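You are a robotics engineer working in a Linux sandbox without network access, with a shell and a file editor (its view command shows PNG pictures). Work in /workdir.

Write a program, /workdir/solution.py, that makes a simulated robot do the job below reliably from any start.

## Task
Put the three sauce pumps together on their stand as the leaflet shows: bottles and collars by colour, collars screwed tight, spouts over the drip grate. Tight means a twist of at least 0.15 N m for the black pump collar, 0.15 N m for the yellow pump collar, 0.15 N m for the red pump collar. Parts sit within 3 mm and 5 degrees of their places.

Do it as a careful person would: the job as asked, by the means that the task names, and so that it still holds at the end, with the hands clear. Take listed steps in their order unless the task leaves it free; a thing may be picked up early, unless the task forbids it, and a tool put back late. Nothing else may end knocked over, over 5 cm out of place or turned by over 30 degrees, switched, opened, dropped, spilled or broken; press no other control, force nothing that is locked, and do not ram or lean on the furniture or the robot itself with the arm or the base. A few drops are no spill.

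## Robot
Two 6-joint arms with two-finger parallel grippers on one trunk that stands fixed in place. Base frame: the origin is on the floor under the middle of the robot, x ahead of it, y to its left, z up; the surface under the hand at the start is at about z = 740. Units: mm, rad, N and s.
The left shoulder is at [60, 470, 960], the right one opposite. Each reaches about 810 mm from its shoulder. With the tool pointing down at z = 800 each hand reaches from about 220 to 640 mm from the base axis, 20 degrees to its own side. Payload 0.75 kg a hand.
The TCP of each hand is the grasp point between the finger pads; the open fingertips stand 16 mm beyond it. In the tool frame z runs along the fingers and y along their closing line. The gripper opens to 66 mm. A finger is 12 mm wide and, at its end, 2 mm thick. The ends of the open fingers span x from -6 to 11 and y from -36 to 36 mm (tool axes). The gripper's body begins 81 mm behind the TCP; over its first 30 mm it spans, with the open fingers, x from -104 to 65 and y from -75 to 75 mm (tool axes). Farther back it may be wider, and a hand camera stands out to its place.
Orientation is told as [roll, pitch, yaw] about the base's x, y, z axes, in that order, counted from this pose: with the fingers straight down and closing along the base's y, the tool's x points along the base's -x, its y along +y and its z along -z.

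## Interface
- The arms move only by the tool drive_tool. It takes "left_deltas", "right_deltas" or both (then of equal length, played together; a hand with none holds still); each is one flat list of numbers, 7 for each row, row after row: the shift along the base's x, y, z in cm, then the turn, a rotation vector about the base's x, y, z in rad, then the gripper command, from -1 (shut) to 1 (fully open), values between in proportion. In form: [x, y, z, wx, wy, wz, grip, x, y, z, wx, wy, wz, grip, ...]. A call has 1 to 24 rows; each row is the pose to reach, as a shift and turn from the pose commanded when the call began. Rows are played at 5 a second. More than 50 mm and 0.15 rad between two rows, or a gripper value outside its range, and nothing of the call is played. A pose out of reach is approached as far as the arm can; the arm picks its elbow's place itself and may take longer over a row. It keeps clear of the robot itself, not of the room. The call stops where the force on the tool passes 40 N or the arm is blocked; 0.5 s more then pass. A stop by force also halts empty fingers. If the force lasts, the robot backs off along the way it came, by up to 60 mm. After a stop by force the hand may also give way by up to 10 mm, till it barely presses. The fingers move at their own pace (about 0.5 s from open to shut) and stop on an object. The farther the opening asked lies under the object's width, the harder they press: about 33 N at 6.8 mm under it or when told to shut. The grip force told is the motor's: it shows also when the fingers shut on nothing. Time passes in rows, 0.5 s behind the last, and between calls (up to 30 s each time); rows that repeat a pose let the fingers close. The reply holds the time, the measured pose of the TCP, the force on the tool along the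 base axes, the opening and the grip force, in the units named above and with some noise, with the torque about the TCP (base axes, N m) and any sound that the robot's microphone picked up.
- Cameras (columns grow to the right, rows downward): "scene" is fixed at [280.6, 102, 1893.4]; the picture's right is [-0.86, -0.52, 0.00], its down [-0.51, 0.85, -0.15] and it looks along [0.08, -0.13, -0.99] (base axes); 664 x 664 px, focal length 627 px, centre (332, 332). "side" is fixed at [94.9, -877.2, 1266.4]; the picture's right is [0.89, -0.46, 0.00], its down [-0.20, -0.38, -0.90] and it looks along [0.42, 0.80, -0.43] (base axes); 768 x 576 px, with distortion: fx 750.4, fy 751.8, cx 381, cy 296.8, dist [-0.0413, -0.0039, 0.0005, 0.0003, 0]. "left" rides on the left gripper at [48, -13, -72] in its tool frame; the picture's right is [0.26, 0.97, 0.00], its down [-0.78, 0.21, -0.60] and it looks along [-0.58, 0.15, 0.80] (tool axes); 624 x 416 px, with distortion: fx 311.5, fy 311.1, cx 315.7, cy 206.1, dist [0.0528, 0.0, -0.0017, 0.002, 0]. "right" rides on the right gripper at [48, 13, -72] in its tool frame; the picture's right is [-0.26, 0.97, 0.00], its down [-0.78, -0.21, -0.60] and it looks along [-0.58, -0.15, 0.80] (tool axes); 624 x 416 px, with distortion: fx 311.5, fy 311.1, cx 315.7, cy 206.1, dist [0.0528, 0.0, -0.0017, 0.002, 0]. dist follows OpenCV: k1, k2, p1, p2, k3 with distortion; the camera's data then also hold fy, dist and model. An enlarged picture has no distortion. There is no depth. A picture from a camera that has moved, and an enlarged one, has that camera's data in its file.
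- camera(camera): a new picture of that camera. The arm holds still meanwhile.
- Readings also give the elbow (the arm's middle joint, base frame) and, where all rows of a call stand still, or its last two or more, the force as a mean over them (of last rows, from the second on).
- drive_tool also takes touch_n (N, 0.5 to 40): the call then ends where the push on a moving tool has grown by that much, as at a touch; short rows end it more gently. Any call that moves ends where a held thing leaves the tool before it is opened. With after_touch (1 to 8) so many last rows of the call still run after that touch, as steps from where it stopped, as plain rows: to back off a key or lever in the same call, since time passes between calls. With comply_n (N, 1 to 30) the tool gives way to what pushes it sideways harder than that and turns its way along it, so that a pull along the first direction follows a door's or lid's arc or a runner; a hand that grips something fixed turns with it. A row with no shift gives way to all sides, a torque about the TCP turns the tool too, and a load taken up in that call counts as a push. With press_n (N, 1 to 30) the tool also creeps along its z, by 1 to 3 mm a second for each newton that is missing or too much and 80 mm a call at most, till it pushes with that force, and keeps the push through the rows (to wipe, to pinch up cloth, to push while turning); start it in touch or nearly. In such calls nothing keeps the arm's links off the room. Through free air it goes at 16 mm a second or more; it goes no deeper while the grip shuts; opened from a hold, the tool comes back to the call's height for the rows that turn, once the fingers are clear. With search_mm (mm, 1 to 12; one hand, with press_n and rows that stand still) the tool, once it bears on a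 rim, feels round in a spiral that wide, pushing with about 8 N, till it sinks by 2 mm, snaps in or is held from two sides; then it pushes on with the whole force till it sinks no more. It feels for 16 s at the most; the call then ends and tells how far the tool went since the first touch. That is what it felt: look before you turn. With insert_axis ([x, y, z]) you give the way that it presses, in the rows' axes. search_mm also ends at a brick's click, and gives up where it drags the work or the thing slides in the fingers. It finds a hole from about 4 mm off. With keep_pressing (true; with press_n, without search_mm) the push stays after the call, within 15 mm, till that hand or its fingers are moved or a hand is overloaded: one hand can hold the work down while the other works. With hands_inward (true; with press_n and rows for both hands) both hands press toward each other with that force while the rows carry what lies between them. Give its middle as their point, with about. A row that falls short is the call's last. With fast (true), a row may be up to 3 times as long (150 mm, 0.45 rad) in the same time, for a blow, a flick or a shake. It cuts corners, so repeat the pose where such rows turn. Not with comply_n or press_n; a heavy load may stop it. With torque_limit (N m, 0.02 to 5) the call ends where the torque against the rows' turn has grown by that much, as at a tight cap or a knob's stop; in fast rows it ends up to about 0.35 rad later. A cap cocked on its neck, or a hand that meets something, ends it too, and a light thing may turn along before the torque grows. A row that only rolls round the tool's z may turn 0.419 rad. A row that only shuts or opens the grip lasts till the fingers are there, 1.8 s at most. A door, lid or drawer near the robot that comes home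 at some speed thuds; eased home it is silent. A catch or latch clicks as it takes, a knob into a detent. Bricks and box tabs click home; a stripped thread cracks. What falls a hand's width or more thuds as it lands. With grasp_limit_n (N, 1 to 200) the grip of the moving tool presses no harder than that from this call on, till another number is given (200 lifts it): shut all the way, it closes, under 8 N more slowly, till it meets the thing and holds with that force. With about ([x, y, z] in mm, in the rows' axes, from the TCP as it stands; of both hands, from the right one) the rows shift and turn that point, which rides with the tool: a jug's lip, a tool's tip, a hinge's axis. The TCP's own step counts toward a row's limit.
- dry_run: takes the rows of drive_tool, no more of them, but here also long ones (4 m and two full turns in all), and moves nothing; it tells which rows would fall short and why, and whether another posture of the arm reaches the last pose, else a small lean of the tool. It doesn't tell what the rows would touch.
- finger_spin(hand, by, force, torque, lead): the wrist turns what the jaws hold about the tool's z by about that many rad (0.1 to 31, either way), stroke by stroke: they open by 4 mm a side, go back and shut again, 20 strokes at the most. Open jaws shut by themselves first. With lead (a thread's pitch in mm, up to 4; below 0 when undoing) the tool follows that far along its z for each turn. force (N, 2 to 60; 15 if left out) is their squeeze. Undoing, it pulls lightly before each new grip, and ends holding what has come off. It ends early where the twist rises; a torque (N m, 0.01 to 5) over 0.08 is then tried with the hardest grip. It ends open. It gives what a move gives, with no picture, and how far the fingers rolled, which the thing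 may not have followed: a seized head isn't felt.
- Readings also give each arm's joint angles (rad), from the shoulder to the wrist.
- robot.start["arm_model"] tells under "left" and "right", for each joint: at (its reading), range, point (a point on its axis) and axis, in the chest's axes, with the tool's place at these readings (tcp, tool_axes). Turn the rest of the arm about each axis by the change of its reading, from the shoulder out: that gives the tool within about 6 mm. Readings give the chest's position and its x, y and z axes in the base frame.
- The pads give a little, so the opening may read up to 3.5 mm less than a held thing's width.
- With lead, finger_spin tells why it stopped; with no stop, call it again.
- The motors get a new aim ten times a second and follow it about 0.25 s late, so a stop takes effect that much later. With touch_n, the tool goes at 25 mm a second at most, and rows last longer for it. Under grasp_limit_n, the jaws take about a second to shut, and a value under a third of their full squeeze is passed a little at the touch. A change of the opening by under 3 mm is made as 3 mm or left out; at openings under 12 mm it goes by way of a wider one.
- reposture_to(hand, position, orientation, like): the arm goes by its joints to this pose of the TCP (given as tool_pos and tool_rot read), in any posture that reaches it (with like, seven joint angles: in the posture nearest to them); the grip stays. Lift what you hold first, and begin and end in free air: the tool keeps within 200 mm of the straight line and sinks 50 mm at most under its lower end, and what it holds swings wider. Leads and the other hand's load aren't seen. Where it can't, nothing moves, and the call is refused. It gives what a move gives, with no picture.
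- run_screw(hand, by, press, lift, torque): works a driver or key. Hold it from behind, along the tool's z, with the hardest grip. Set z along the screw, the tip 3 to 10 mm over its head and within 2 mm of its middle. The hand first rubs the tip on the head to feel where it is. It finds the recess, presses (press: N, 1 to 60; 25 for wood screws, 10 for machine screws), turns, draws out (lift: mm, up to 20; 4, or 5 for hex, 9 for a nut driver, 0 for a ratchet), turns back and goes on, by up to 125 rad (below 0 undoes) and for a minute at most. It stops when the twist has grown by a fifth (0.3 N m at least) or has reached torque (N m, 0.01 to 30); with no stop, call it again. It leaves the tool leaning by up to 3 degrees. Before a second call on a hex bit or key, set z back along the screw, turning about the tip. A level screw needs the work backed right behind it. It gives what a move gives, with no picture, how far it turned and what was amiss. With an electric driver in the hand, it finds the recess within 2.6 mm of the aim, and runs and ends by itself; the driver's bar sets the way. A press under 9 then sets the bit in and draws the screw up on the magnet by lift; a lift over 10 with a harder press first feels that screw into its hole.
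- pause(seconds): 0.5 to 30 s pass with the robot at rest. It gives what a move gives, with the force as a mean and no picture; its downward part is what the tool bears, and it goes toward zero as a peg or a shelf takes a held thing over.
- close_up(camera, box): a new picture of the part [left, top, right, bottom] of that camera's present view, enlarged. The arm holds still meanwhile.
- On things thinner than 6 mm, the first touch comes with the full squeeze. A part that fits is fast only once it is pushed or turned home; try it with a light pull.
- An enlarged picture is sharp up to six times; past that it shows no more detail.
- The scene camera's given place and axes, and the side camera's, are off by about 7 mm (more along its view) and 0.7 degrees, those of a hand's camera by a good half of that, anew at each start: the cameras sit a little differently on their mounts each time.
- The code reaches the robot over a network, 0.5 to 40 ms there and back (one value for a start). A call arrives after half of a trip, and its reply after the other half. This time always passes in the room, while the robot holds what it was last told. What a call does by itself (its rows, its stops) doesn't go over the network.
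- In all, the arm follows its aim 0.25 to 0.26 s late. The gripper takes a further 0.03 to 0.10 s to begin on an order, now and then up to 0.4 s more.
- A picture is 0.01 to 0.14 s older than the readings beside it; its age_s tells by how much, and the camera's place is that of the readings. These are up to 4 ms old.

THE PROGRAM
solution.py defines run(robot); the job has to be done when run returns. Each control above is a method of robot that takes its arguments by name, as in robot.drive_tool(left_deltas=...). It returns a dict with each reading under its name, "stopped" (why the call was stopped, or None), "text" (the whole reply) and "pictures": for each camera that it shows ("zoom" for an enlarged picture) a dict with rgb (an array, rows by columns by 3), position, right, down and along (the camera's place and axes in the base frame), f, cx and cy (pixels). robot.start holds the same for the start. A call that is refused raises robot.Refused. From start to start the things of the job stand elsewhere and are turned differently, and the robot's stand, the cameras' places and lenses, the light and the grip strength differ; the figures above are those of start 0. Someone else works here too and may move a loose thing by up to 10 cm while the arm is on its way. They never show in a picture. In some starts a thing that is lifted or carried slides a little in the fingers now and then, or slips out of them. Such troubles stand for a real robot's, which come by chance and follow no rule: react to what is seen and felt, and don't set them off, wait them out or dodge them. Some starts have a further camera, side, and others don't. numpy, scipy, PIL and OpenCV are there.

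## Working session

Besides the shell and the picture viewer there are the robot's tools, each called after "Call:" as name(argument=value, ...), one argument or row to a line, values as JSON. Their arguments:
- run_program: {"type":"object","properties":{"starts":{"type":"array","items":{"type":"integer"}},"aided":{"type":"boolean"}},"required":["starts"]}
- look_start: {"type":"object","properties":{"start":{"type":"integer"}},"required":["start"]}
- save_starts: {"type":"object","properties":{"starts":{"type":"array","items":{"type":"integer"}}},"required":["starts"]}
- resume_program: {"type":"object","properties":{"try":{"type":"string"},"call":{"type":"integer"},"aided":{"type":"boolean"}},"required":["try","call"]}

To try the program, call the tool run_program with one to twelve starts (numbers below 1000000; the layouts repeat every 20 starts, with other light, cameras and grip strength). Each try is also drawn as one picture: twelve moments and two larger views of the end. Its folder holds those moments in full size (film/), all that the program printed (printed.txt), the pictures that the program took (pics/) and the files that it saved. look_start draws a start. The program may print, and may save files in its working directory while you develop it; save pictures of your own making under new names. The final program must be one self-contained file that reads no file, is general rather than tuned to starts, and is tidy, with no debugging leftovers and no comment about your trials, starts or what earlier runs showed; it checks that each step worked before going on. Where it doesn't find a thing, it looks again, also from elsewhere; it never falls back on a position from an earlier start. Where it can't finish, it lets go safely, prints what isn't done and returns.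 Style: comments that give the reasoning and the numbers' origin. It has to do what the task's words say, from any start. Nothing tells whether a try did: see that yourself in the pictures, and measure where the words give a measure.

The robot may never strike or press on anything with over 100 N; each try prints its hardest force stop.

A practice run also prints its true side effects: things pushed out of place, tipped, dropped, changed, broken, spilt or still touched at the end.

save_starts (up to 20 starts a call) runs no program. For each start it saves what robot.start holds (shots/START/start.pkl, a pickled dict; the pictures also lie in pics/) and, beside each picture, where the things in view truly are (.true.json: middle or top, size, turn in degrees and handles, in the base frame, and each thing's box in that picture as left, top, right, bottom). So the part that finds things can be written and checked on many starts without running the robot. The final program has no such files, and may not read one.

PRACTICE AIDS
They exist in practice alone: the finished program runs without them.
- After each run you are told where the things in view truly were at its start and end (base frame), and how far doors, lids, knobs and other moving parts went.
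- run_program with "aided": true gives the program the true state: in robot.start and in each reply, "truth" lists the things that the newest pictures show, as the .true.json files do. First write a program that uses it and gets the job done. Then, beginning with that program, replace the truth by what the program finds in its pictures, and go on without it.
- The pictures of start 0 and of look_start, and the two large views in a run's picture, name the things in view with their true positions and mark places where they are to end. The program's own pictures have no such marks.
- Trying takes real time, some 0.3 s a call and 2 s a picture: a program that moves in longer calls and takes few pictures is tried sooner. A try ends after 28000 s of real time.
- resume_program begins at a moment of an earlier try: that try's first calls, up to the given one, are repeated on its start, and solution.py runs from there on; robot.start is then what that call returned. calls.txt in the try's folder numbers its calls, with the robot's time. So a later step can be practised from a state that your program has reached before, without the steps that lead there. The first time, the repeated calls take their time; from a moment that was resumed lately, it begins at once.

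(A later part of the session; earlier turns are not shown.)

```bash
cd /workdir; cat src/c_vision.py
```

```text
# ---------------------------------------------------------------------------
# Pictures, and fitting shapes to their edges
# ---------------------------------------------------------------------------

BINS = 8  # edges are told apart by their direction, in steps of 22.5 degrees
PROBES = np.array([[0.3, 0.6, 0.85, 1.35], [0.2, 0.3, 0.5, -1.0]])  # sizes of a coil's outline, and what stripes count there

# By brightness, green over red and blue over green, each 1 for the table. The bounds lie
# between the values that the things show in light and in shade.
TINTS = {"yellow": lambda r, gr, bg: (bg < 0.38) & (gr > 0.62),
         "red": lambda r, gr, bg: gr < 0.47,
         "black": lambda r, gr, bg: (r < 0.42) & (gr > 0.83) & (bg > 0.75),
         "dull": lambda r, gr, bg: (r < 0.85) & (gr > 0.83) & (bg > 0.75),  # black that mirrors the lamp
         "wood": lambda r, gr, bg: (gr > 0.6) & (gr < 0.87) & (bg > 0.45) & (bg < 0.83),
         "grey": lambda r, gr, bg: (r > 0.3) & (gr > 0.87) & (bg > 0.82),
         "any": lambda r, gr, bg: r > 0}


class Picture:
    """A picture without distortion, and the pose of its camera (x right, y down, z along)."""

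    def __init__(self, rgb, focal, centre, T, blockers=()):
        self.rgb, self.focal, self.centre, self.T = rgb, focal, np.asarray(centre, float), T
        self.size = np.array(rgb.shape[1::-1])
        self.blockers = list(blockers)  # shapes and poses of the grippers when it was taken
        self.known = []                 # shapes and poses whose own edges are accounted for,
        self.covered = []               # and those that account for all edges within them
        self.white = None               # the table's colour as this camera shows it
        self.stripes = {}               # by scale, where it shows fine stripes

    @classmethod
    def of(cls, shot, T, blockers=()):
        # The robot counts from the corner of the first pixel, the arrays from its middle.
        return cls(np.ascontiguousarray(shot["rgb"], np.uint8), shot["f"], [shot["cx"] - 0.5, shot["cy"] - 0.5], T, blockers)

    @property
    def eye(self):
        return self.T[:3, 3]

    def pixels(self, points):
        p = (np.asarray(points) - self.eye) @ self.T[:3, :3]
        return p[..., :2] / np.maximum(p[..., 2:], 1e-3) * self.focal + self.centre

    def rays(self, pixels):
        d = (np.asarray(pixels, float) - self.centre) / self.focal
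        return np.concatenate([d, np.ones_like(d[..., :1])], -1) @ self.T[:3, :3].T

    def on_plane(self, pixels, point, normal=Z):
        d = self.rays(pixels)
        return self.eye + d * ((point - self.eye) @ normal / (d @ normal))[..., None]

    def scale(self, point):
        """Pixels per mm at that point."""
        return self.focal / max((point - self.eye) @ self.T[:3, 2], 1.0)

    def inside(self, pixels, border=0):
        return np.all((pixels >= border) & (pixels <= self.size - 1 - border), -1)

    def box(self, point=None, half=None):
        """The box for an enlargement about a point. Past six times it would show nothing more."""
        if point is None:
            return [0, 0, *self.size.tolist()]
        reach = np.clip(half * self.scale(point) / self.size[1], 1 / 12, 1 / 2) * self.size
        middle = np.clip(self.pixels(point) + 0.5, reach, self.size - reach)
        return np.r_[middle - reach, middle + reach].tolist()

    def around(self, point, half):
        """The part that shows half (mm) to all sides of a point."""
        corners = self.pixels(point + half * unit(block((-1, 0, 1), (-1, 0, 1), (-1, 0, 1))) @ self.T[:3, :3].T)
        low = np.clip(corners.min(0), 0, self.size - 16).astype(int)
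        high = np.clip(corners.max(0), low + 16, self.size).astype(int)
        part = Picture(self.rgb[low[1]:high[1], low[0]:high[0]], self.focal, self.centre - low, self.T, self.blockers)
        part.known, part.covered, part.white = self.known, self.covered, self.white
        return part

    def tinted(self, tint, pixels):
        """Whether these pixels have that tint, judged by their ratios to the table's colour."""
        at = np.clip(pixels + 0.5, 0, self.size - 1).astype(int)
        r, g, b = np.moveaxis((self.soft[at[..., 1], at[..., 0]] + 4) / self.white, -1, 0)
        return TINTS[tint](r, g / r, b / g)

    def soft(self):
        return cv2.GaussianBlur(self.rgb.astype(np.float32), (0, 0), 1.0)

    def edges(self):
        """Strength (in units of the grain) and direction of the steepest change of colour.
        The logarithm makes edges in shadow count as much as those in the light, and taking
        off the surroundings' mean leaves out soft shadows and the wood's figure."""
        level = np.log(self.soft + 25)
        gx, gy = cv2.Sobel(level, -1, 1, 0, scale=1 / 8), cv2.Sobel(level, -1, 0, 1, scale=1 / 8)
        xx, yy, xy = (cv2.transform(a * b, np.full((1, 3), 1 / 3)) for a, b in ((gx, gx), (gy, gy), (gx, gy)))
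        strength = np.sqrt((xx + yy) / 2 + np.hypot((xx - yy) / 2, xy))
        grain = 1.4 * np.percentile(strength[::3, ::3], 25) + 0.001
        strength = np.maximum(strength - 0.7 * cv2.GaussianBlur(strength, (0, 0), 2.5), 0) / grain
        return strength, np.arctan2(2 * xy, xx - yy) / 2

    def nearest(self):
        """For each direction, how many quarter pixels it is to the next such edge."""
        strength, turn = self.edges
        parts = [np.int16(np.minimum(strength, 200) * 100 * f(turn)) for f in (np.cos, np.sin)]
        thin = cv2.Canny(*parts, 130, 260, L2gradient=True) > 0
        for shape, T in self.known:
            middle = apply(T, shape.middle)
            if self.inside(self.pixels(middle), -shape.radius * self.scale(middle)):
                points, normals = self.outline(shape, T, count=int(25 * shape.radius))
                wide = 1.3 * self.scale(middle)
                u, v = np.clip(self.pixels(points)[:, None, None] + 0.5 + normals[:, None, None] * np.arange(-wide, wide, 0.7)[:, None]
                               + normals[:, None, None, ::-1] * [1, -1] * np.linspace(-wide, wide, 5)[:, None, None],
                               0, self.size - 1).astype(int).T
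                along = np.abs(np.cos(turn[v, u]) * normals[:, 0] + np.sin(turn[v, u]) * normals[:, 1]) > 0.9
                thin[v[along], u[along]] = False
        cover = np.zeros(thin.shape, np.uint8)
        for shape, T in self.covered:
            for hull in shape.hulls:
                rim = cv2.convexHull(np.int32(self.pixels(apply(T, hull.points)) + 0.5))
                cv2.polylines(cv2.fillConvexPoly(cover, rim, 1), [rim], True, 1, int(2 * self.scale(T[:3, 3])) + 1)
        thin &= cover == 0
        lower = np.floor(turn * (BINS / np.pi)).astype(np.int8) % BINS
        return np.array([cv2.convertScaleAbs(cv2.distanceTransform(
            np.uint8(~(thin & ((lower == k) | (lower == (k - 1) % BINS)))), cv2.DIST_L2, 3), alpha=4) for k in range(BINS)])

    def striped(self, point):
        """From 0 to 1, where there are stripes as fine as a coil's at that distance: closing them
        over and opening them up, both by the coil's pitch of 3 mm, give different pictures."""
        pitch = int(3 * self.scale(point)) | 1
        if pitch not in self.stripes:
            level = cv2.GaussianBlur(np.log(self.rgb.astype(np.float32) + 25), (0, 0), max(pitch / 20, 0.6))
            disc = cv2.getStructuringElement(cv2.MORPH_ELLIPSE, (pitch, pitch))
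            depth = (cv2.morphologyEx(level, cv2.MORPH_CLOSE, disc) - cv2.morphologyEx(level, cv2.MORPH_OPEN, disc)).mean(2)
            grain = np.median(depth[::3, ::3])
            self.stripes[pitch] = cv2.GaussianBlur(np.clip((depth - 1.5 * grain) / (0.06 + grain), 0, 1), (0, 0), pitch / 5)
        return self.stripes[pitch]

    def at(self, layer, points):
        u, v = np.moveaxis(np.clip(self.pixels(points) + 0.5, 0, self.size - 1).astype(int), -1, 0)
        return layer[v, u]

    def visible(self, shape, T, others, count):
        """Those of so many edge points (base frame) that show, and the edges' normals in the picture."""
        points, along = shape.outline(apply(inverse(T), self.eye), count)
        points, along = apply(T, points), along @ T[:3, :3].T
        seen = self.inside(self.pixels(points), 3)
        seen[seen] = ~hidden(points[seen], self.eye, [*self.blockers, *others])
        points, along = points[seen], along[seen]
        return points, unit(self.pixels(points + 0.1 * along) - self.pixels(points))[:, ::-1] * [1, -1]

    def outline(self, shape, T, others=(), count=240):
        """The same, with more points where little of the shape shows."""
        points, normals = self.visible(shape, T, others, count)
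        if 0 < len(points) < 0.35 * count:
            return self.visible(shape, T, others, int(count * min(0.45 * count / len(points), 5)))
        return points, normals

    def move(self, M):
        """Correct the pose of the camera, and so of the fingers beside it."""
        self.T, self.blockers = M @ self.T, [(shape, M @ T) for shape, T in self.blockers]

    def agreement(self, shape, T, others=()):
        """The share of the visible outline that lies on edges, beyond what would by chance;
        for a coil, how much more striped it is within than around."""
        points, normals = self.outline(shape, T, others, 300)
        middle = apply(T, shape.middle)
        if len(points) < 50:
            return 0.0
        if shape.ribbed:
            return self.at(self.striped(middle), middle + (points - middle) * PROBES[0, :, None, None]).mean(1) @ PROBES[1]
        scale = self.scale(middle)
        aside = np.array([0, -3.5, -2, 2, 3.5])[:, None, None] * max(scale, 2)
        at = np.clip(self.pixels(points) + aside * normals + 0.5, 0, self.size - 1).astype(int)
        near = self.nearest[direction_bins(normals), at[..., 1], at[..., 0]] / 4
        on = np.exp(-0.5 * (near / np.hypot(1.1, 0.3 * scale)) ** 2).mean(1)
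        return on[0] - 0.6 * on[1:].mean()

    def evidence(self, shape, T, others=()):
        """The agreement, weighted so that of two poses the one that explains more edges wins."""
        length = len(self.visible(shape, T, others, 300)[0]) / 300 * shape.showing(apply(inverse(T), self.eye))[-1]
        return self.agreement(shape, T, others) * min(length / shape.radius / (5 if shape.ribbed else 9), 1.5) ** 0.4

    def offsets(self, pixels, normals, reach):
        """How far along each normal the most telling edge within reach lies, and how clear it is."""
        steps = np.arange(-np.ceil(reach) - 2, np.ceil(reach) + 3)
        at = (pixels[:, None] + normals[:, None] * steps[:, None]).astype(np.float32)
        sideways = (normals[:, None, ::-1] * [1.5, -1.5]).astype(np.float32)
        colours = sum(cv2.remap(self.soft, at + k * sideways, None, cv2.INTER_LINEAR, borderMode=cv2.BORDER_REPLICATE)
                      for k in (-1, 0, 1))
        change = norm(colours[:, 2:] - colours[:, :-2], axis=-1)
        strength, turn = (cv2.remap(layer, at[:, 2:-2], None, cv2.INTER_NEAREST) for layer in self.edges)
        agree = np.abs(np.cos(turn) * normals[:, :1] + np.sin(turn) * normals[:, 1:]) > 0.88
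        tops = (change[:, 1:-1] >= change[:, 2:]) & (change[:, 1:-1] > change[:, :-2]) & agree & (strength > 0.7)
        clear = tops * strength / (strength + 1.5)
        exact = steps[2:-2] + peak(change[:, :-2], change[:, 1:-1], change[:, 2:])
        best = np.arange(len(pixels)), (clear * np.exp(-2 * np.minimum((exact / reach) ** 2, 20))).argmax(1)
        return np.where(clear[best] > 0, exact[best], 0), clear[best]


def hidden(points, eye, others):
    """Which points these shapes hide from the eye, with a margin for their own uncertainty."""
    sight, behind = unit(points - eye), np.zeros(len(points), bool)
    for shape, T in others:
        near = ~behind & (norm(np.cross(sight, apply(T, shape.middle) - eye), axis=1) < shape.radius)
        if near.any():
            back = inverse(T)
            behind[near] = shape.hides(apply(back, eye), apply(back, points[near] - 2 * sight[near]), 0.5)
    return behind


def peak(before, at, after):
    """Where a parabola through three neighbouring values has its top."""
    return 0.5 * (before - after) / np.minimum(before - 2 * at + after, -1e-9)


def told_pose(shot):
    """The camera's pose as the robot tells it."""
    u, _, vt = np.linalg.svd(np.column_stack([shot["right"], shot["down"], shot["along"]]))
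    return pose(shot["position"], u @ vt)


def freedom(shift, turn, axes=np.eye(3)):
    """The spread of a pose: so many mm along, and so many rad about, each of these axes."""
    spread = np.zeros((6, 6))
    spread[:3, :3], spread[3:, 3:] = axes * shift, axes * turn
    return spread


def looseness(kind, T, shift, swing, most=0.2):
    """The spread of a thing's pose: so many mm of shift, and about each of its axes a turn that
    moves its far corners by swing (mm). A round thing's turn about its own axis does not show."""
    spread = freedom(shift, 0)
    spread[3:, 3:] = T[:3, :3] * np.minimum(swing / kind.shape.levers, most) * [1, 1, bool(kind.symmetry)]
    return spread


def stepped(shape, T, step):
    """T shifted, and turned about the shape's middle."""
    middle, R = apply(T, shape.middle), rotation(step[3:])
    return pose(middle + step[:3] + R @ (T[:3, 3] - middle), R @ T[:3, :3])


def direction_bins(normals):
    return np.round(np.arctan2(normals[:, 1], normals[:, 0]) * (BINS / np.pi)).astype(int) % BINS


def search(shape, T, pictures, spread, others=()):
    """A swarm of poses about T closes in on the one whose outline lies best on the edges,
    while the distance at which an edge still counts shrinks. It is given in units of the spread."""
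    chance = np.random.default_rng(1)
    middle = apply(T, shape.middle)
    width = max(norm(spread[:3], axis=1).max(), 0.6 * (norm(T[:3, :3].T @ spread[3:], axis=1) * shape.levers).max())
    swarm, lead = chance.normal(size=(700, 6)), np.zeros(6)
    swarm[0] = 0
    for generation, slack in enumerate(np.geomspace(max(width / 3, 0.8), 0.5, 9)):
        if generation % 3 == 0:
            best = stepped(shape, T, spread @ lead)
            views = [(picture, *picture.outline(shape, best, others, 110)) for picture in pictures]
            unturn = T @ inverse(best)
        steps = swarm @ spread.T
        turns = Rotation.from_rotvec(steps[:, 3:]).as_matrix()
        total, counted = 0, 1e-9
        for picture, points, normals in views:
            rim, middles = (apply(unturn, points) - middle) @ turns.transpose(0, 2, 1), middle + steps[:, None, :3]
            if shape.ribbed:
                total = total + sum(3 * weight * picture.at(picture.striped(middle), middles + size * rim[:, ::3]).sum(1)
                                    for size, weight in PROBES.T)
            else:
                at = np.clip(picture.pixels(middles + rim) + 0.5, 0, picture.size - 1).astype(int)
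                worth = np.exp(-0.5 * (np.arange(256) / 4 / min(np.hypot(slack * picture.scale(middle), 0.8), 25)) ** 2)
                total = total + worth[picture.nearest[direction_bins(normals), at[..., 1], at[..., 0]]].sum(1)
            counted += len(points)
        leaders = swarm[np.argsort(0.004 * (swarm**2).sum(1) - total / counted)[:30]]
        lead = leaders[0]
        a, b, c = leaders[np.int_(30 * chance.random((3, 260)) ** 1.5)]
        swarm = np.vstack([leaders, a + 0.6 * (b - c) * chance.random((260, 1))
                           + chance.normal(size=(260, 6)) * chance.random((260, 1)) * 2 * slack / width])
    return lead


def polish(shape, origin, pictures, spread, others=(), reaches=(1.5, 1.0, 0.7, 0.5, 0.4), doubt=0.0, lead=np.zeros(6)):
    """Least squares on the edges' exact places. Each picture may be off sideways by about doubt
    (mm), and is moved to agree."""
    T, x = stepped(shape, origin, spread @ lead), np.r_[lead, np.zeros(2 * len(pictures))]
    for reach in reaches:
        middle = apply(T, shape.middle)
        normal, right = np.eye(len(x)), -x
        for k, picture in enumerate(pictures):
            points, normals = picture.outline(shape, T, others, 400)
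            if len(points) < 12:
                continue
            scale = picture.scale(middle)
            pixels, window = picture.pixels(points), np.hypot(reach * scale, 1.5)
            offsets, clear = picture.offsets(pixels, normals, window)
            slope = np.column_stack([((picture.pixels(points + 0.01 * d) - pixels) * normals).sum(1) for d in np.eye(3)]) * 100
            J = np.zeros((len(points), len(x)))
            J[:, :6] = np.hstack([slope, np.cross(points - middle, slope)]) @ spread
            J[:, 6 + 2 * k:8 + 2 * k] = -doubt * slope @ picture.T[:3, :2]
            close = 1 / (1 + (2 * offsets / window) ** 2) ** 2
            # Neighbouring points err together: a picture counts as 30 independent ones,
            # each good to a third of a pixel and to the shape's own blur.
            weight = clear * close * (30 / 400) / (0.33**2 + (shape.blur * scale) ** 2)
            normal, right = normal + J.T @ (J * weight[:, None]), right + J.T @ (weight * offsets)
        step = np.linalg.solve(normal, right)
        x = x + step
        T = stepped(shape, origin, spread @ x[:6])
        for picture, off in zip(pictures, step[6:].reshape(-1, 2)):
            picture.move(pose(picture.T[:3, :2] @ off * doubt))
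    return T


def fit(shape, T, pictures, spread, others=()):
    """The pose near T in which the shape best fits the pictures."""
    reach = shape.radius + 2 * norm(spread[:3], axis=1).max() + 8
    pictures = [picture.around(apply(T, shape.middle), reach) for picture in pictures]
    lead = search(shape, T, pictures, spread, others)
    return stepped(shape, T, spread @ lead) if shape.ribbed else polish(shape, T, pictures, spread, others, lead=lead)


def matched(kind, guess, pictures, spread, others):
    """The pose of a loose thing near a guess, and how well it fits close pictures; the worst of
    them counts most. A coil is found by its stripes, and then exactly by its edges."""
    shapes, T = [kind.shape] * kind.shape.ribbed + [kind.landmark], guess
    for k, shape in enumerate(shapes):
        T = fit(shape, T, pictures, spread * 0.4**k, others)
    scores = [np.mean([picture.evidence(shape, T, others) for shape in shapes]) for picture in pictures]
    return (np.mean(scores) + min(scores)) / 2, T


def from_above(pictures, low, high, scale):
    """What pictures from one eye show of a rectangle of the table, as one picture looking
    straight down, in which a flat thing has the same size everywhere."""
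    eye, size = pictures[0].eye, np.int_(np.subtract(high, low)[::-1] * scale)
    view = Picture(np.zeros((size[1], size[0], 3), np.uint8), scale * (eye[2] - TABLE), scale * (high - eye[:2])[::-1],
                   pose(eye, frame(-Z, -Y)), pictures[0].blockers)
    for picture in pictures:
        corners = np.float32([[0, 0], [1, 0], [1, 1], [0, 1]]) * picture.size * 0.2 + picture.size * 0.4
        H = cv2.getPerspectiveTransform(np.float32(corners), np.float32(view.pixels(eye + picture.rays(corners))))
        shrink = picture.scale(np.r_[np.add(low, high) / 2, TABLE]) / scale
        source = cv2.GaussianBlur(picture.rgb, (0, 0), 0.4 * shrink) if shrink > 1.5 else picture.rgb
        covered = cv2.warpPerspective(np.ones(source.shape[:2], np.uint8), H, size, flags=cv2.INTER_NEAREST) > 0
        view.rgb[covered] = cv2.warpPerspective(source, H, size, flags=cv2.INTER_CUBIC, borderMode=cv2.BORDER_REPLICATE)[covered]
    colours = view.rgb[::5, ::5].reshape(-1, 3)
    view.white = np.median(colours[colours[:, 2] >= np.percentile(colours[colours[:, 0] > 0, 2], 65)], 0) + 4.0
    return view


def resting(kind, up, at, step, all_round=False):
    """The kind's poses on the table with its middle at a place, turned in steps of this angle
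    (all round, or until they look the same again)."""
    R = frame(up, Y if abs(unit(up)[1]) < 0.9 else X).T
    middle = np.r_[at, TABLE - ((kind.shape.corners - kind.shape.middle) @ R[2]).min()]
    period = 2 * np.pi / (kind.symmetry or 1e9) if abs(R[2, 2]) > 0.999 and not all_round else 2 * np.pi
    return [pose(middle - rz(yaw) @ R @ kind.shape.middle, rz(yaw) @ R)
            for yaw in np.linspace(0, period, 1 + int(period / step), endpoint=False)]


def spot(view, kind, tint, rests, at, half, count):
    """For each rest, the likeliest poses of a kind within half (mm) of a place in a view from
    above, with their scores: its outline is slid over the edges in steps of 2 mm."""
    centre = np.r_[at, TABLE]
    scale = view.scale(centre)
    cells, spare = int(half / 2), int(kind.shape.radius * 0.65) + 6
    grid = np.arange(-cells - spare, cells + spare + 1) * 2.0
    part = view.around(centre, grid[-1])
    u, v = np.clip(np.int_(part.pixels(centre)[:, None] + grid * scale + 0.5), 0, part.size[:, None] - 1)
    worth = np.uint8(250 * np.exp(-0.5 * (np.arange(256) / 4 / scale / 1.6) ** 2))
    # In a tangle of edges anything fits, so part of what fits by chance is taken off.
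    maps = [np.int16(m) - 0.6 * cv2.GaussianBlur(m, (0, 0), 3.5) for m in worth[part.nearest[:, v[:, None], u]]]
    off_colour = ~part.tinted(tint, np.stack(np.meshgrid(u, v), -1))
    if off_colour.mean() > 0.999:
        return []
    if kind.shape.ribbed:
        maps = [250 * part.striped(centre)[v[:, None], u]]
    windows = np.lib.stride_tricks.sliding_window_view(np.int16([*maps, off_colour]), (2 * cells + 1,) * 2, (1, 2))
    origin, found = view.pixels(centre), []

    def cells_of(pixels):
        return np.clip(np.round((pixels - origin) / scale / 2).astype(int) + spare, 0, 2 * spare).T[::-1]

    for rest in rests:
        poses = resting(kind, rest, at, 4.5 / kind.shape.radius)
        best, which = np.full(windows.shape[-2:], -1.0), np.zeros(windows.shape[-2:], int)
        for k, T in enumerate(poses):
            points, along = kind.shape.outline(apply(inverse(T), view.eye), 64 if kind.shape.radius < 100 else 110)
            pixels, ahead = view.pixels(apply(T, [points, points + 0.1 * along]))
            if kind.shape.ribbed:
                middle = view.pixels(apply(T, kind.shape.middle))
                score = sum(weight * windows[(0, *cells_of(middle + size * (pixels - middle)))].mean(0) for size, weight in PROBES.T) / 250
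            else:
                bins = direction_bins((ahead - pixels)[:, ::-1] * [1, -1])
                score = windows[(bins, *cells_of(pixels))].sum(0, dtype=np.int16) / (250 * len(points))
            if tint != "any":
                score -= 0.5 * windows[(BINS, *cells_of(view.pixels(apply(T, kind.shape.core))))].mean(0)
            which[score > best], best = k, np.maximum(best, score)
        rows, columns = np.nonzero(best == cv2.dilate(best, np.ones((7, 7))))
        for k in np.argsort(-best[rows, columns])[:count]:
            T = poses[which[rows[k], columns[k]]]
            middle = apply(T, kind.shape.middle)
            moved = view.on_plane(view.pixels(middle) + 2 * scale * (np.array([columns[k], rows[k]]) - cells), middle)
            found.append((best[rows[k], columns[k]], shifted(T, moved - middle)))
    return found
```

```bash
cd /workdir; cat src/d_arm.py src/e_calibration.py
```

```text
# ---------------------------------------------------------------------------
# Moving an arm
# ---------------------------------------------------------------------------

OPEN = 66.0
TRACE = []


class Arm:
    """One arm. Poses given to it and told by it are true ones: the calibration supplies the
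    offsets between the motors' readings and the links, and the place of the hand's camera.
    What error is left is put down to the shoulder's place, and corrected at each close look."""

    def __init__(self, robot, hand):
        self.robot, self.hand = robot, hand
        self.base = self.base_at_stand = SHOULDER[hand]
        self.offsets = np.zeros(6)
        self.read(robot.start)
        self.lag = np.zeros(6)  # command minus reading, joint by joint,
        self.sure = 0           # and for how many more calls that may be trusted
        self.way = np.zeros(6)  # the side to which each joint's play is taken up
        self.opening = OPEN     # the opening asked for
        self.load = None        # the thing in the fingers,
        self.grasp = None       # the tool's pose in its frame,
        self.held = 0.0         # and the opening read on it
        self.lens = Picture.of(robot.start["pictures"][hand], told_pose(robot.start["pictures"][hand]))
        self.told_mount = inverse(forward(self.base, self.motors)) @ self.lens.T
        self.mount = self.told_mount
        self.aim = np.zeros(6), np.eye(3)  # a posture, and the turn that its last picture needed

    def read(self, reply):
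        """The tool's place is told more finely than the joints, so the two are merged."""
        hand = self.hand
        q = np.array(reply[hand + "_joint angles"], float)[[0, 1, 3, 4, 5, 6]] * MIRROR[hand]
        told = pose(reply[hand + "_tool_pos"], Rotation.from_euler("xyz", reply[hand + "_tool_rot"]).as_matrix() @ DOWN)
        self.motors = self.motors_for(told, q)
        self.width = reply[hand + "_width"]
        self.reply = reply

    def motors_for(self, told, q):
        weight = np.r_[[10.0] * 3, [1000.0] * 3]  # one over the steps of 0.1 mm and 1 mrad
        A = np.vstack([jacobian(q) * weight[:, None], 300 * np.eye(6)])
        b = np.r_[gap(forward(SHOULDER[self.hand], q), told) * weight, np.zeros(6)]
        return q + np.linalg.lstsq(A, b, rcond=None)[0]

    @property
    def q(self):
        return self.motors + self.offsets

    @property
    def tool(self):
        return forward(self.base, self.q)

    @property
    def carried(self):
        return self.tool @ inverse(self.grasp)

    def body(self, q=None, opening=None):
        """The shapes and poses of the forearm, the gripper and its load."""
        forearm, tool = links(self.base, self.q if q is None else q)
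        load = [(self.load.shape, tool @ inverse(self.grasp))] if self.load else []
        return [(ARM_TUBE, forearm), *gripper(tool, self.width if opening is None else opening), *load]

    def play(self, q):
        """By how much the command leads a joint that has moved backward and forward, as measured
        with small steps in many postures. The shoulder's share grows with the reach that it bears."""
        reach = norm(apply(forward(0, q), Z * -100)[:2])
        return np.array([[-3, -5 - 0.081 * reach, -12.5, -2, -4, -2.5], [3, 5.5 - 0.0195 * reach, 0, 2.5, 1, 3]]) / 1000

    def commands(self, path):
        """The motor commands that take the links through these joint vectors. A row that taking
        up the play would make too long (50 mm, 0.15 rad) is split."""
        lag, before, out = self.lag, self.q, [self.motors + self.lag]
        for q in path:
            back, ahead = self.play(q)
            # A step of under 1.5 mrad does not call for all of the play to be taken up.
            share = np.clip(np.abs(q - before) / 0.0015, 0, 1) ** 2
            lag = lag + share * (np.where(q > before, ahead, back) - lag)
            command, before = q - self.offsets + lag, q
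            step = gap(forward(0, out[-1]), forward(0, command))
            out += list(np.linspace(out[-1], command, 2 + int(max(norm(step[:3]) / 47, norm(step[3:]) / 0.14)))[1:])
        return out[1:]

    def rows(self, commands):
        start = forward(0, self.motors + self.lag)
        steps = [gap(start, forward(0, q)) for q in commands]
        return [float(v) for step in steps for v in (*step[:3] / 10, *step[3:], np.clip(2 * self.opening / OPEN - 1, -1, 1))]

    def played(self, reply, last_command):
        """Book a call. Where it ended early, the command rests about where the arm does."""
        self.read(reply)
        if reply["stopped"] or "out of reach" in reply["text"] or np.abs(last_command - self.motors).max() > 0.15:
            self.lag, self.sure = np.zeros(6), 0
        else:
            self.lag, self.sure = last_command - self.motors, max(self.sure - 1, 0)

    def make_sure(self):
        """Rows count from the command, which no reading tells, and so their small errors add up.
        A move to a given pose fixes it. In free air only."""
        if not self.sure:
            command = self.motors + self.lag
            told = forward(SHOULDER[self.hand], command)
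            with contextlib.suppress(self.robot.Refused):
                reply = self.robot.reposture_to(hand=self.hand, position=told[:3, 3].tolist(),
                                                orientation=Rotation.from_matrix(told[:3, :3] @ DOWN).as_euler("xyz").tolist(),
                                                like=np.insert(self.motors * MIRROR[self.hand], 2, 0).tolist())
                self.sure = 30
                note("  resync", self.hand, np.subtract(reply[self.hand + "_tool_pos"], self.reply[self.hand + "_tool_pos"]), self.lag * 1000)
                self.played(reply, command)

    def drive(self, commands, opening=None, **options):
        """Play motor commands in calls of up to 24 rows."""
        self.opening = self.opening if opening is None else opening
        for first in range(0, len(commands), 24):
            part = commands[first:first + 24]
            reply = self.robot.drive_tool(**{self.hand + "_deltas": self.rows(part)}, **options)
            self.played(reply, part[-1])
            self.heed(reply)

    def heed(self, reply):
        if self.load and self.width < self.held - 2.5:
            self.held = self.width
            raise Trouble(f"the {self.load.name} has slipped: the fingers are at {self.width} mm")
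        if reply["stopped"] or "out of reach" in reply["text"]:
            raise Trouble(reply["stopped"] or f"the {self.hand} arm fell short")

    def spaced(self, corners, pace=1.0):
        """Joint vectors along these corners, spaced for rows: at most 38 mm and 0.11 rad, which
        leaves room under the limits for the play to be taken up, and with shorter steps at both
        ends so that the soft arm does not swing."""
        dense = [self.q]
        for q in corners:
            dense += list(np.linspace(dense[-1], q, 2 + int(np.abs(q - dense[-1]).max() / 0.1))[1:])
        tools = [forward(0, q) for q in dense]
        length = [0.0]
        for i in range(1, len(dense)):
            step = gap(tools[i - 1], tools[i])
            length.append(length[-1] + 1e-9 + max(norm(step[:3]) / 38, norm(step[3:]) / 0.11,
                                                  np.abs(dense[i] - dense[i - 1]).max() / 0.22) / pace)
        total = length[-1]
        if total < 0.4:
            return [dense[-1]]
        middle = np.linspace(0, total, 1 + int(np.ceil(total)))
        at = np.r_[middle[1] * 0.35, middle[1:-1], total - middle[1] * 0.35, total]
        return list(np.column_stack([np.interp(at, length, column) for column in np.transpose(dense)]))

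    def follow(self, corners, pace=1.0, opening=None, **options):
        path = [self.q, *self.spaced(corners, pace)]
        self.way = np.sign(path[-1] - path[-2]) * (np.abs(path[-1] - path[-2]) > 0.001)
        self.drive(self.commands(path[1:]), opening, **options)

    def line(self, T, start=None):
        """Joint vectors along the straight way to T; None where the arm cannot follow it."""
        q = self.q if start is None else start
        origin = forward(self.base, q)
        step = gap(origin, T)
        count = 1 + int(max(norm(step[:3]) / 15, norm(step[3:]) / 0.1))
        path = []
        for i in range(1, count + 1):
            before, q = q, posture_near(self.base, nudged(origin, step * i / count), q)
            if not workable(q, -0.03) or np.abs(q - before).max() > 0.6:
                return None
            path.append(q)
        return path

    def straight(self, T, pace=1.0, opening=None, **options):
        path = self.line(T)
        if path is None:
            raise Trouble(f"the {self.hand} arm cannot go straight to {np.round(T[:3, 3])}")
        self.follow(path, pace, opening, **options)

    def nudge(self, step, rows=1, then=(), opening=None, **options):
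        """Move the command by a small step, and then to these shifts from there, leaving the play
        as it is taken up."""
        command = self.motors + self.lag
        steps = [np.multiply(step, k / rows) for k in range(1, rows + 1)] + [step + np.r_[shift, 0, 0, 0] for shift in then]
        path = [posture_near(0, nudged(forward(0, command), step), command) for step in steps]
        if np.isnan(path).any():
            raise Trouble(f"the {self.hand} arm is at the end of its reach")
        self.drive(path, opening, **options)

    def rise(self, height):
        """Up by the shoulder alone, which the arm can do even at the end of its reach."""
        self.follow([self.q - np.eye(6)[1] * height / norm((self.tool[:3, 3] - self.base)[:2])], pace=0.4)

    def roll(self, to):
        """Turn the last joint alone, for which a row may be 0.419 rad long."""
        command, by = self.motors + self.lag, to - self.q[5]
        self.drive([command + np.eye(6)[5] * a for a in np.linspace(0, by, 2 + int(abs(by) / 0.4))[1:]])

    @property
    def lead(self):
        """The step from the reading to the command; against something, it is what presses."""
        return gap(forward(0, self.motors), forward(0, self.motors + self.lag))

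    @property
    def pressing(self):
        """How far (mm) the command leads the tool beyond the joints' play; each mm presses with about 2 N."""
        return jacobian(self.q)[:3] @ (self.lag - np.clip(self.lag, *self.play(self.q)))

    @property
    def borne(self):
        return self.reply[self.hand + "_wrist_force"][2]

    def inch(self, shift, point, way, stride):
        """A small step of a point of the tool: this shift, and a stride along the way. Turning
        the shoulder or the elbow back jolts the tool, so the stride is varied to avoid that.
        A joint that must turn back has most of its play taken up first."""
        weight = np.r_[1, 1, 1, 100, 100, 100]
        J = jacobian(self.q, point) * weight[:, None]
        strides = stride * np.array([1, 1.3, 0.7, 1.6, 2])
        steps = (shift + np.outer(strides, np.r_[way, 0, 0, 0])) * weight @ np.linalg.solve(J.T @ J + 10 * np.eye(6), J.T).T
        turnings = (np.sign(steps) != self.way) & (np.abs(steps) * norm(J, axis=0) > 0.2)
        best = (turnings @ [0, 3, 1, 0, 0, 0]).argmin()
        step, turning, (back, ahead) = steps[best], turnings[best], self.play(self.q)
        change = step + turning * 0.85 * (np.where(step > 0, ahead, back) - self.lag)
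        self.way = np.where(turning, np.sign(step), self.way)
        rows = 1 + int(norm(J @ change) / 12)
        self.drive(list(self.motors + self.lag + np.linspace(0, 1, rows + 1)[1:, None] * change))

    def close_in(self, T, point=(0, 0, 0), way=-Z, stride=2.5, touch=0.0):
        """Inch along a way till the tool is at T, steering a point of it onto the line that leads there.
        Each call is carried out to about 0.4 mm, anew every time, so only part of a miss is corrected.
        It ends early where something holds the tool back, and tells how far was left to go. The play
        is uncertain by 4 mm, so that is heeded sooner in the last stretch (touch), where it is expected.
        Near its base the arm is stiff, and the force tells sooner; friction reads as up to 7 N of it."""
        limit = 7 + np.clip(self.pressing @ way, 0, 8)
        for step in range(60):
            miss = gap(self.tool @ pose(point), T @ pose(point))
            left = miss[:3] @ way
            TRACE.append(np.r_[-miss, self.q, self.lag, self.way, self.borne, self.pressing @ way])
            if left < 0.7 or self.pressing @ way > (3 if left < touch else limit) or (step and self.borne > 14):
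                break
            aside, turn = miss[:3] - left * way, miss[3:] * np.clip(norm(miss[3:]) / 0.015, 0, 0.7)
            self.inch(np.r_[aside * np.clip(norm(aside) / 1.5, 0.5, 0.85), turn], point, way, min(left, stride))
        return left

    def grip(self, opening, **options):
        self.drive([self.motors + self.lag], opening, **options)

    def picture(self, centre=None, half=None):
        """The hand camera's whole view, or an enlargement that shows half (mm) about a point."""
        self.lens.T = self.tool @ self.mount
        shot = self.robot.close_up(camera=self.hand, box=self.lens.box(centre, half))["pictures"]["zoom"]
        # The arm creeps a little between calls; the picture's own pose tells where it was.
        motors = self.motors_for(told_pose(shot) @ inverse(self.told_mount), self.motors)
        self.lag, self.motors = self.lag + self.motors - motors, motors
        picture = Picture.of(shot, self.tool @ self.mount, fingers(self.tool, self.width))
        picture.motors, picture.hand = motors, self.hand
        return picture


def follow_together(moves):
    """Both arms go through their joint vectors at once; moves maps each arm to its corners."""
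    plans = {arm: arm.commands(arm.spaced(corners)) for arm, corners in moves.items()}
    count = max(map(len, plans.values())) + 1
    plans = {arm: plan + plan[-1:] * (count - len(plan)) for arm, plan in plans.items()}
    for first in range(0, count, 24):
        parts = {arm: plan[first:first + 24] for arm, plan in plans.items()}
        reply = next(iter(moves)).robot.drive_tool(**{arm.hand + "_deltas": arm.rows(part) for arm, part in parts.items()})
        for arm, part in parts.items():
            arm.played(reply, part[-1])
        for arm in parts:
            arm.heed(reply)


def parked(hand):
    """Folded and turned outward, where the arm hides nothing on the table from the scene camera."""
    return np.array([1.3 * SIDE[hand], -0.4, 1.95, 0.0, 1.59, 0.0])


# ---------------------------------------------------------------------------
# Calibration. The hands lie degrees off their readings, but constant offsets of
# the joints and of the cameras' mounts explain that to a third of a pixel. They
# are found by looking at the leaflet's print from several postures.
# ---------------------------------------------------------------------------

class SceneCamera:
    def __init__(self, robot):
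        self.robot = robot
        self.whole = Picture.of(robot.start["pictures"]["scene"], told_pose(robot.start["pictures"]["scene"]))

    def enlarged(self, box):
        return Picture.of(self.robot.close_up(camera="scene", box=box)["pictures"]["zoom"], self.whole.T)

    def picture(self, centre=None, half=None):
        """The whole view, or an enlargement that shows half (mm) to all sides of a point."""
        return self.enlarged(self.whole.box(centre, half))

    def tiles(self, low, high):
        """Fourfold enlargements that cover a rectangle of the table."""
        xs, ys = np.meshgrid(*np.linspace(low, high, 30).T)
        pixels = self.whole.pixels(np.column_stack([xs.ravel(), ys.ravel(), np.full(xs.size, TABLE + 30)]))
        size = self.whole.size / 4
        return [self.enlarged(np.r_[cell * size, (cell + 1) * size].tolist())
                for cell in np.unique(pixels[self.whole.inside(pixels)] // size, axis=0)]


def grey(rgb):
    return cv2.normalize(cv2.cvtColor(rgb, cv2.COLOR_RGB2GRAY), None, 0, 255, cv2.NORM_MINMAX)


def find_leaflet(picture):
    """The middle of the densest cluster of corners behind the parts: that is the print."""
    corners = cv2.goodFeaturesToTrack(grey(picture.rgb), 1500, 0.02, 3).reshape(-1, 2)
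    points = picture.on_plane(corners, Z * (TABLE + 100))
    points = points[(points[:, 0] > 600) & (np.abs(points[:, 1]) < 600)]
    if len(points) < 50:
        raise Trouble("the leaflet is not in the scene camera's picture")
    middle = points[np.argmax([(norm(points - p, axis=1) < 130).sum() for p in points])]
    for _ in range(5):
        middle = points[norm(points - middle, axis=1) < 200].mean(0)
    return middle


class Calibration:
    # Unknowns: the leaflet's plane (lean, heading, x), the scene camera's error, then for each
    # arm its joints' offsets and its camera's error. Their spreads are the robot's stated ones.
    SPREAD = np.r_[0.2, 0.3, 60, [7] * 3, [0.01] * 3,
                   np.tile(np.r_[0.02, 0.008, 0.008, 0.04, 0.04, 0.04, [3] * 3, [0.006] * 3], 2)]

    def __init__(self, scene, arms):
        self.scene, self.arms = scene, arms
        self.told = scene.whole.T
        self.middle = find_leaflet(scene.picture())
        self.print = scene.picture(self.middle, 250)
        self.grey = grey(self.print.rgb)
        self.sift = cv2.SIFT_create(1500, contrastThreshold=0.02)
        self.keys = self.sift.detectAndCompute(self.grey, None)
        self.views = []
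        self.x = np.zeros(len(self.SPREAD))

    def plane(self, x):
        lean, turn = rad(60) + x[0], x[1]
        return self.middle + X * x[2], rz(turn) @ ry(-lean) @ Z

    def on_leaflet(self, pixels, x):
        self.print.T = nudged(self.told, x[3:9])
        return self.print.on_plane(pixels, *self.plane(x))

    def of_arm(self, hand, x):
        own = x[9:21] if hand == "left" else x[21:33]
        return own[:6], nudged(self.arms[hand].told_mount, own[6:])

    def predicted(self, picture, pixels, x):
        offsets, mount = self.of_arm(picture.hand, x)
        picture.T = forward(SHOULDER[picture.hand], picture.motors + offsets) @ mount
        return picture.pixels(self.on_leaflet(pixels, x))

    def match(self, picture):
        """Corners of the print and where this picture shows them; None if too few are found."""
        square = self.print.pixels(self.middle) + 100 * np.float32([[-1, -1], [1, -1], [1, 1], [-1, 1]])
        H = cv2.getPerspectiveTransform(np.float32(square), np.float32(self.predicted(picture, square, self.x)))
        view = grey(picture.rgb)

        def warped():
            return cv2.warpPerspective(view, H, self.grey.shape[::-1], flags=cv2.WARP_INVERSE_MAP | cv2.INTER_CUBIC)

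        keys, descriptors = self.sift.detectAndCompute(warped(), None)
        if len(keys) < 20:
            return None
        pairs = [a for a, b in cv2.BFMatcher().knnMatch(descriptors, self.keys[1], 2) if a.distance < 0.85 * b.distance]
        here = np.array([self.keys[0][m.trainIdx].pt for m in pairs]).reshape(-1, 2)
        there = np.array([keys[m.queryIdx].pt for m in pairs]).reshape(-1, 2)
        if len(here) < 14:
            return None
        correction, good = cv2.findHomography(here, there, cv2.USAC_MAGSAC, 3.0, maxIters=20000)
        if correction is None or good.sum() < 12:
            return None
        H = H @ correction
        # Key points are coarse; patches of the print, correlated, are good to a tenth of a pixel.
        soft = cv2.GaussianBlur(self.grey, (0, 0), 1.2)
        corners = cv2.goodFeaturesToTrack(soft, 400, 0.05, 8).reshape(-1, 2).astype(int)
        corners = corners[self.print.inside(corners, 20)]
        for _ in range(2):
            flat, found = warped(), []
            for u, v in corners:
                s = cv2.matchTemplate(flat[v - 18:v + 19, u - 18:u + 19], soft[v - 12:v + 13, u - 12:u + 13],
                                      cv2.TM_CCOEFF_NORMED)
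                j, i = np.unravel_index(s.argmax(), s.shape)
                if s[j, i] > 0.8 and 0 < i < 12 and 0 < j < 12:
                    found.append([u, v, u + i - 6 + peak(*s[j, i - 1:i + 2]), v + j - 6 + peak(*s[j - 1:j + 2, i])])
            if len(found) < 50:
                return None
            here, there = np.array(found)[:, :2], cv2.perspectiveTransform(np.array(found)[None, :, 2:], H)[0]
            H, good = cv2.findHomography(here, there, cv2.RANSAC, 0.7)
            if H is None or good.sum() < 45:
                return None
        keep = np.flatnonzero(good)
        keep = keep[np.linspace(0, len(keep) - 1, 40).astype(int)]
        return picture, here[keep], there[keep]

    def misses(self, x):
        return [self.predicted(picture, here, x) - there for picture, here, there in self.views]

    def solve(self):
        def residuals(y):
            # A view's corners share most of their error, so each counts as good to one pixel only.
            return np.concatenate([m.ravel() for m in self.misses(y * self.SPREAD)] + [y])

        self.x = least_squares(residuals, self.x / self.SPREAD, max_nfev=12).x * self.SPREAD
        self.scene.whole.T = nudged(self.told, self.x[3:9])
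        for hand, arm in self.arms.items():
            arm.offsets, arm.mount = self.of_arm(hand, self.x)

    def station(self, arm, place, roll):
        """The arm's camera at this place relative to the leaflet, with the print in the upper
        half of its picture, which the fingers leave free."""
        middle = self.plane(self.x)[0]
        eye = np.array([middle[0] - place[0], SIDE[arm.hand] * place[1], place[2]])
        camera = frame(middle - eye, np.cross(Z, middle - eye)) @ rz(SIDE[arm.hand] * roll) @ rx(-0.3)
        q = posture(arm.base, pose(eye, camera) @ inverse(arm.mount))
        return q if workable(q) else None

    def leaflet(self):
        """The leaflet's pose: the middle of its foot, from the print's outermost corners."""
        point, normal = self.plane(self.x)
        R = frame(Z, -normal)
        corners = self.on_leaflet(np.vstack([here for _, here, _ in self.views]), self.x)
        across = (corners - point) @ R[:, 1]
        foot = point + R[:, 1] * (across.min() + across.max()) / 2 + Z * (TABLE - point[2])
        return pose(foot + R[:, 0] * ((point - foot) @ normal / (R[:, 0] @ normal)), R)

    def run(self):
        # Back from the leaflet, out to the arm's side, height, and roll. These bend each joint
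        # differently, and keep the fingers 60 mm over the bottles and the hands apart.
        stations = [(430, 380, 1090, 0.0), (300, 430, 1060, -0.7), (230, 300, 1120, 0.5), (330, 190, 1030, -0.5),
                    (440, 170, 1100, 0.6), (470, 260, 1030, -0.2), (350, 300, 1180, 0.8), (300, 220, 1100, 0.0),
                    (400, 320, 1040, 0.4), (360, 260, 1130, -0.4)]
        for *place, roll in stations:
            moves = {arm: [q] for arm in self.arms.values() if (q := self.station(arm, place, roll)) is not None}
            if not moves:
                continue
            follow_together(moves)
            matches = [self.match(arm.picture()) for arm in moves]
            self.views += [m for m in matches if m]
            counts = [sum(view[0].hand == hand for view in self.views) for hand in self.arms]
            if any(matches) and (max(counts) <= 2 or min(counts) >= 6):
                self.solve()
            if min(counts) >= 6:
                break
        if min(sum(view[0].hand == hand for view in self.views) for hand in self.arms) < 4:
            raise Trouble("the hands' cameras did not see the leaflet often enough")
        self.solve()
```

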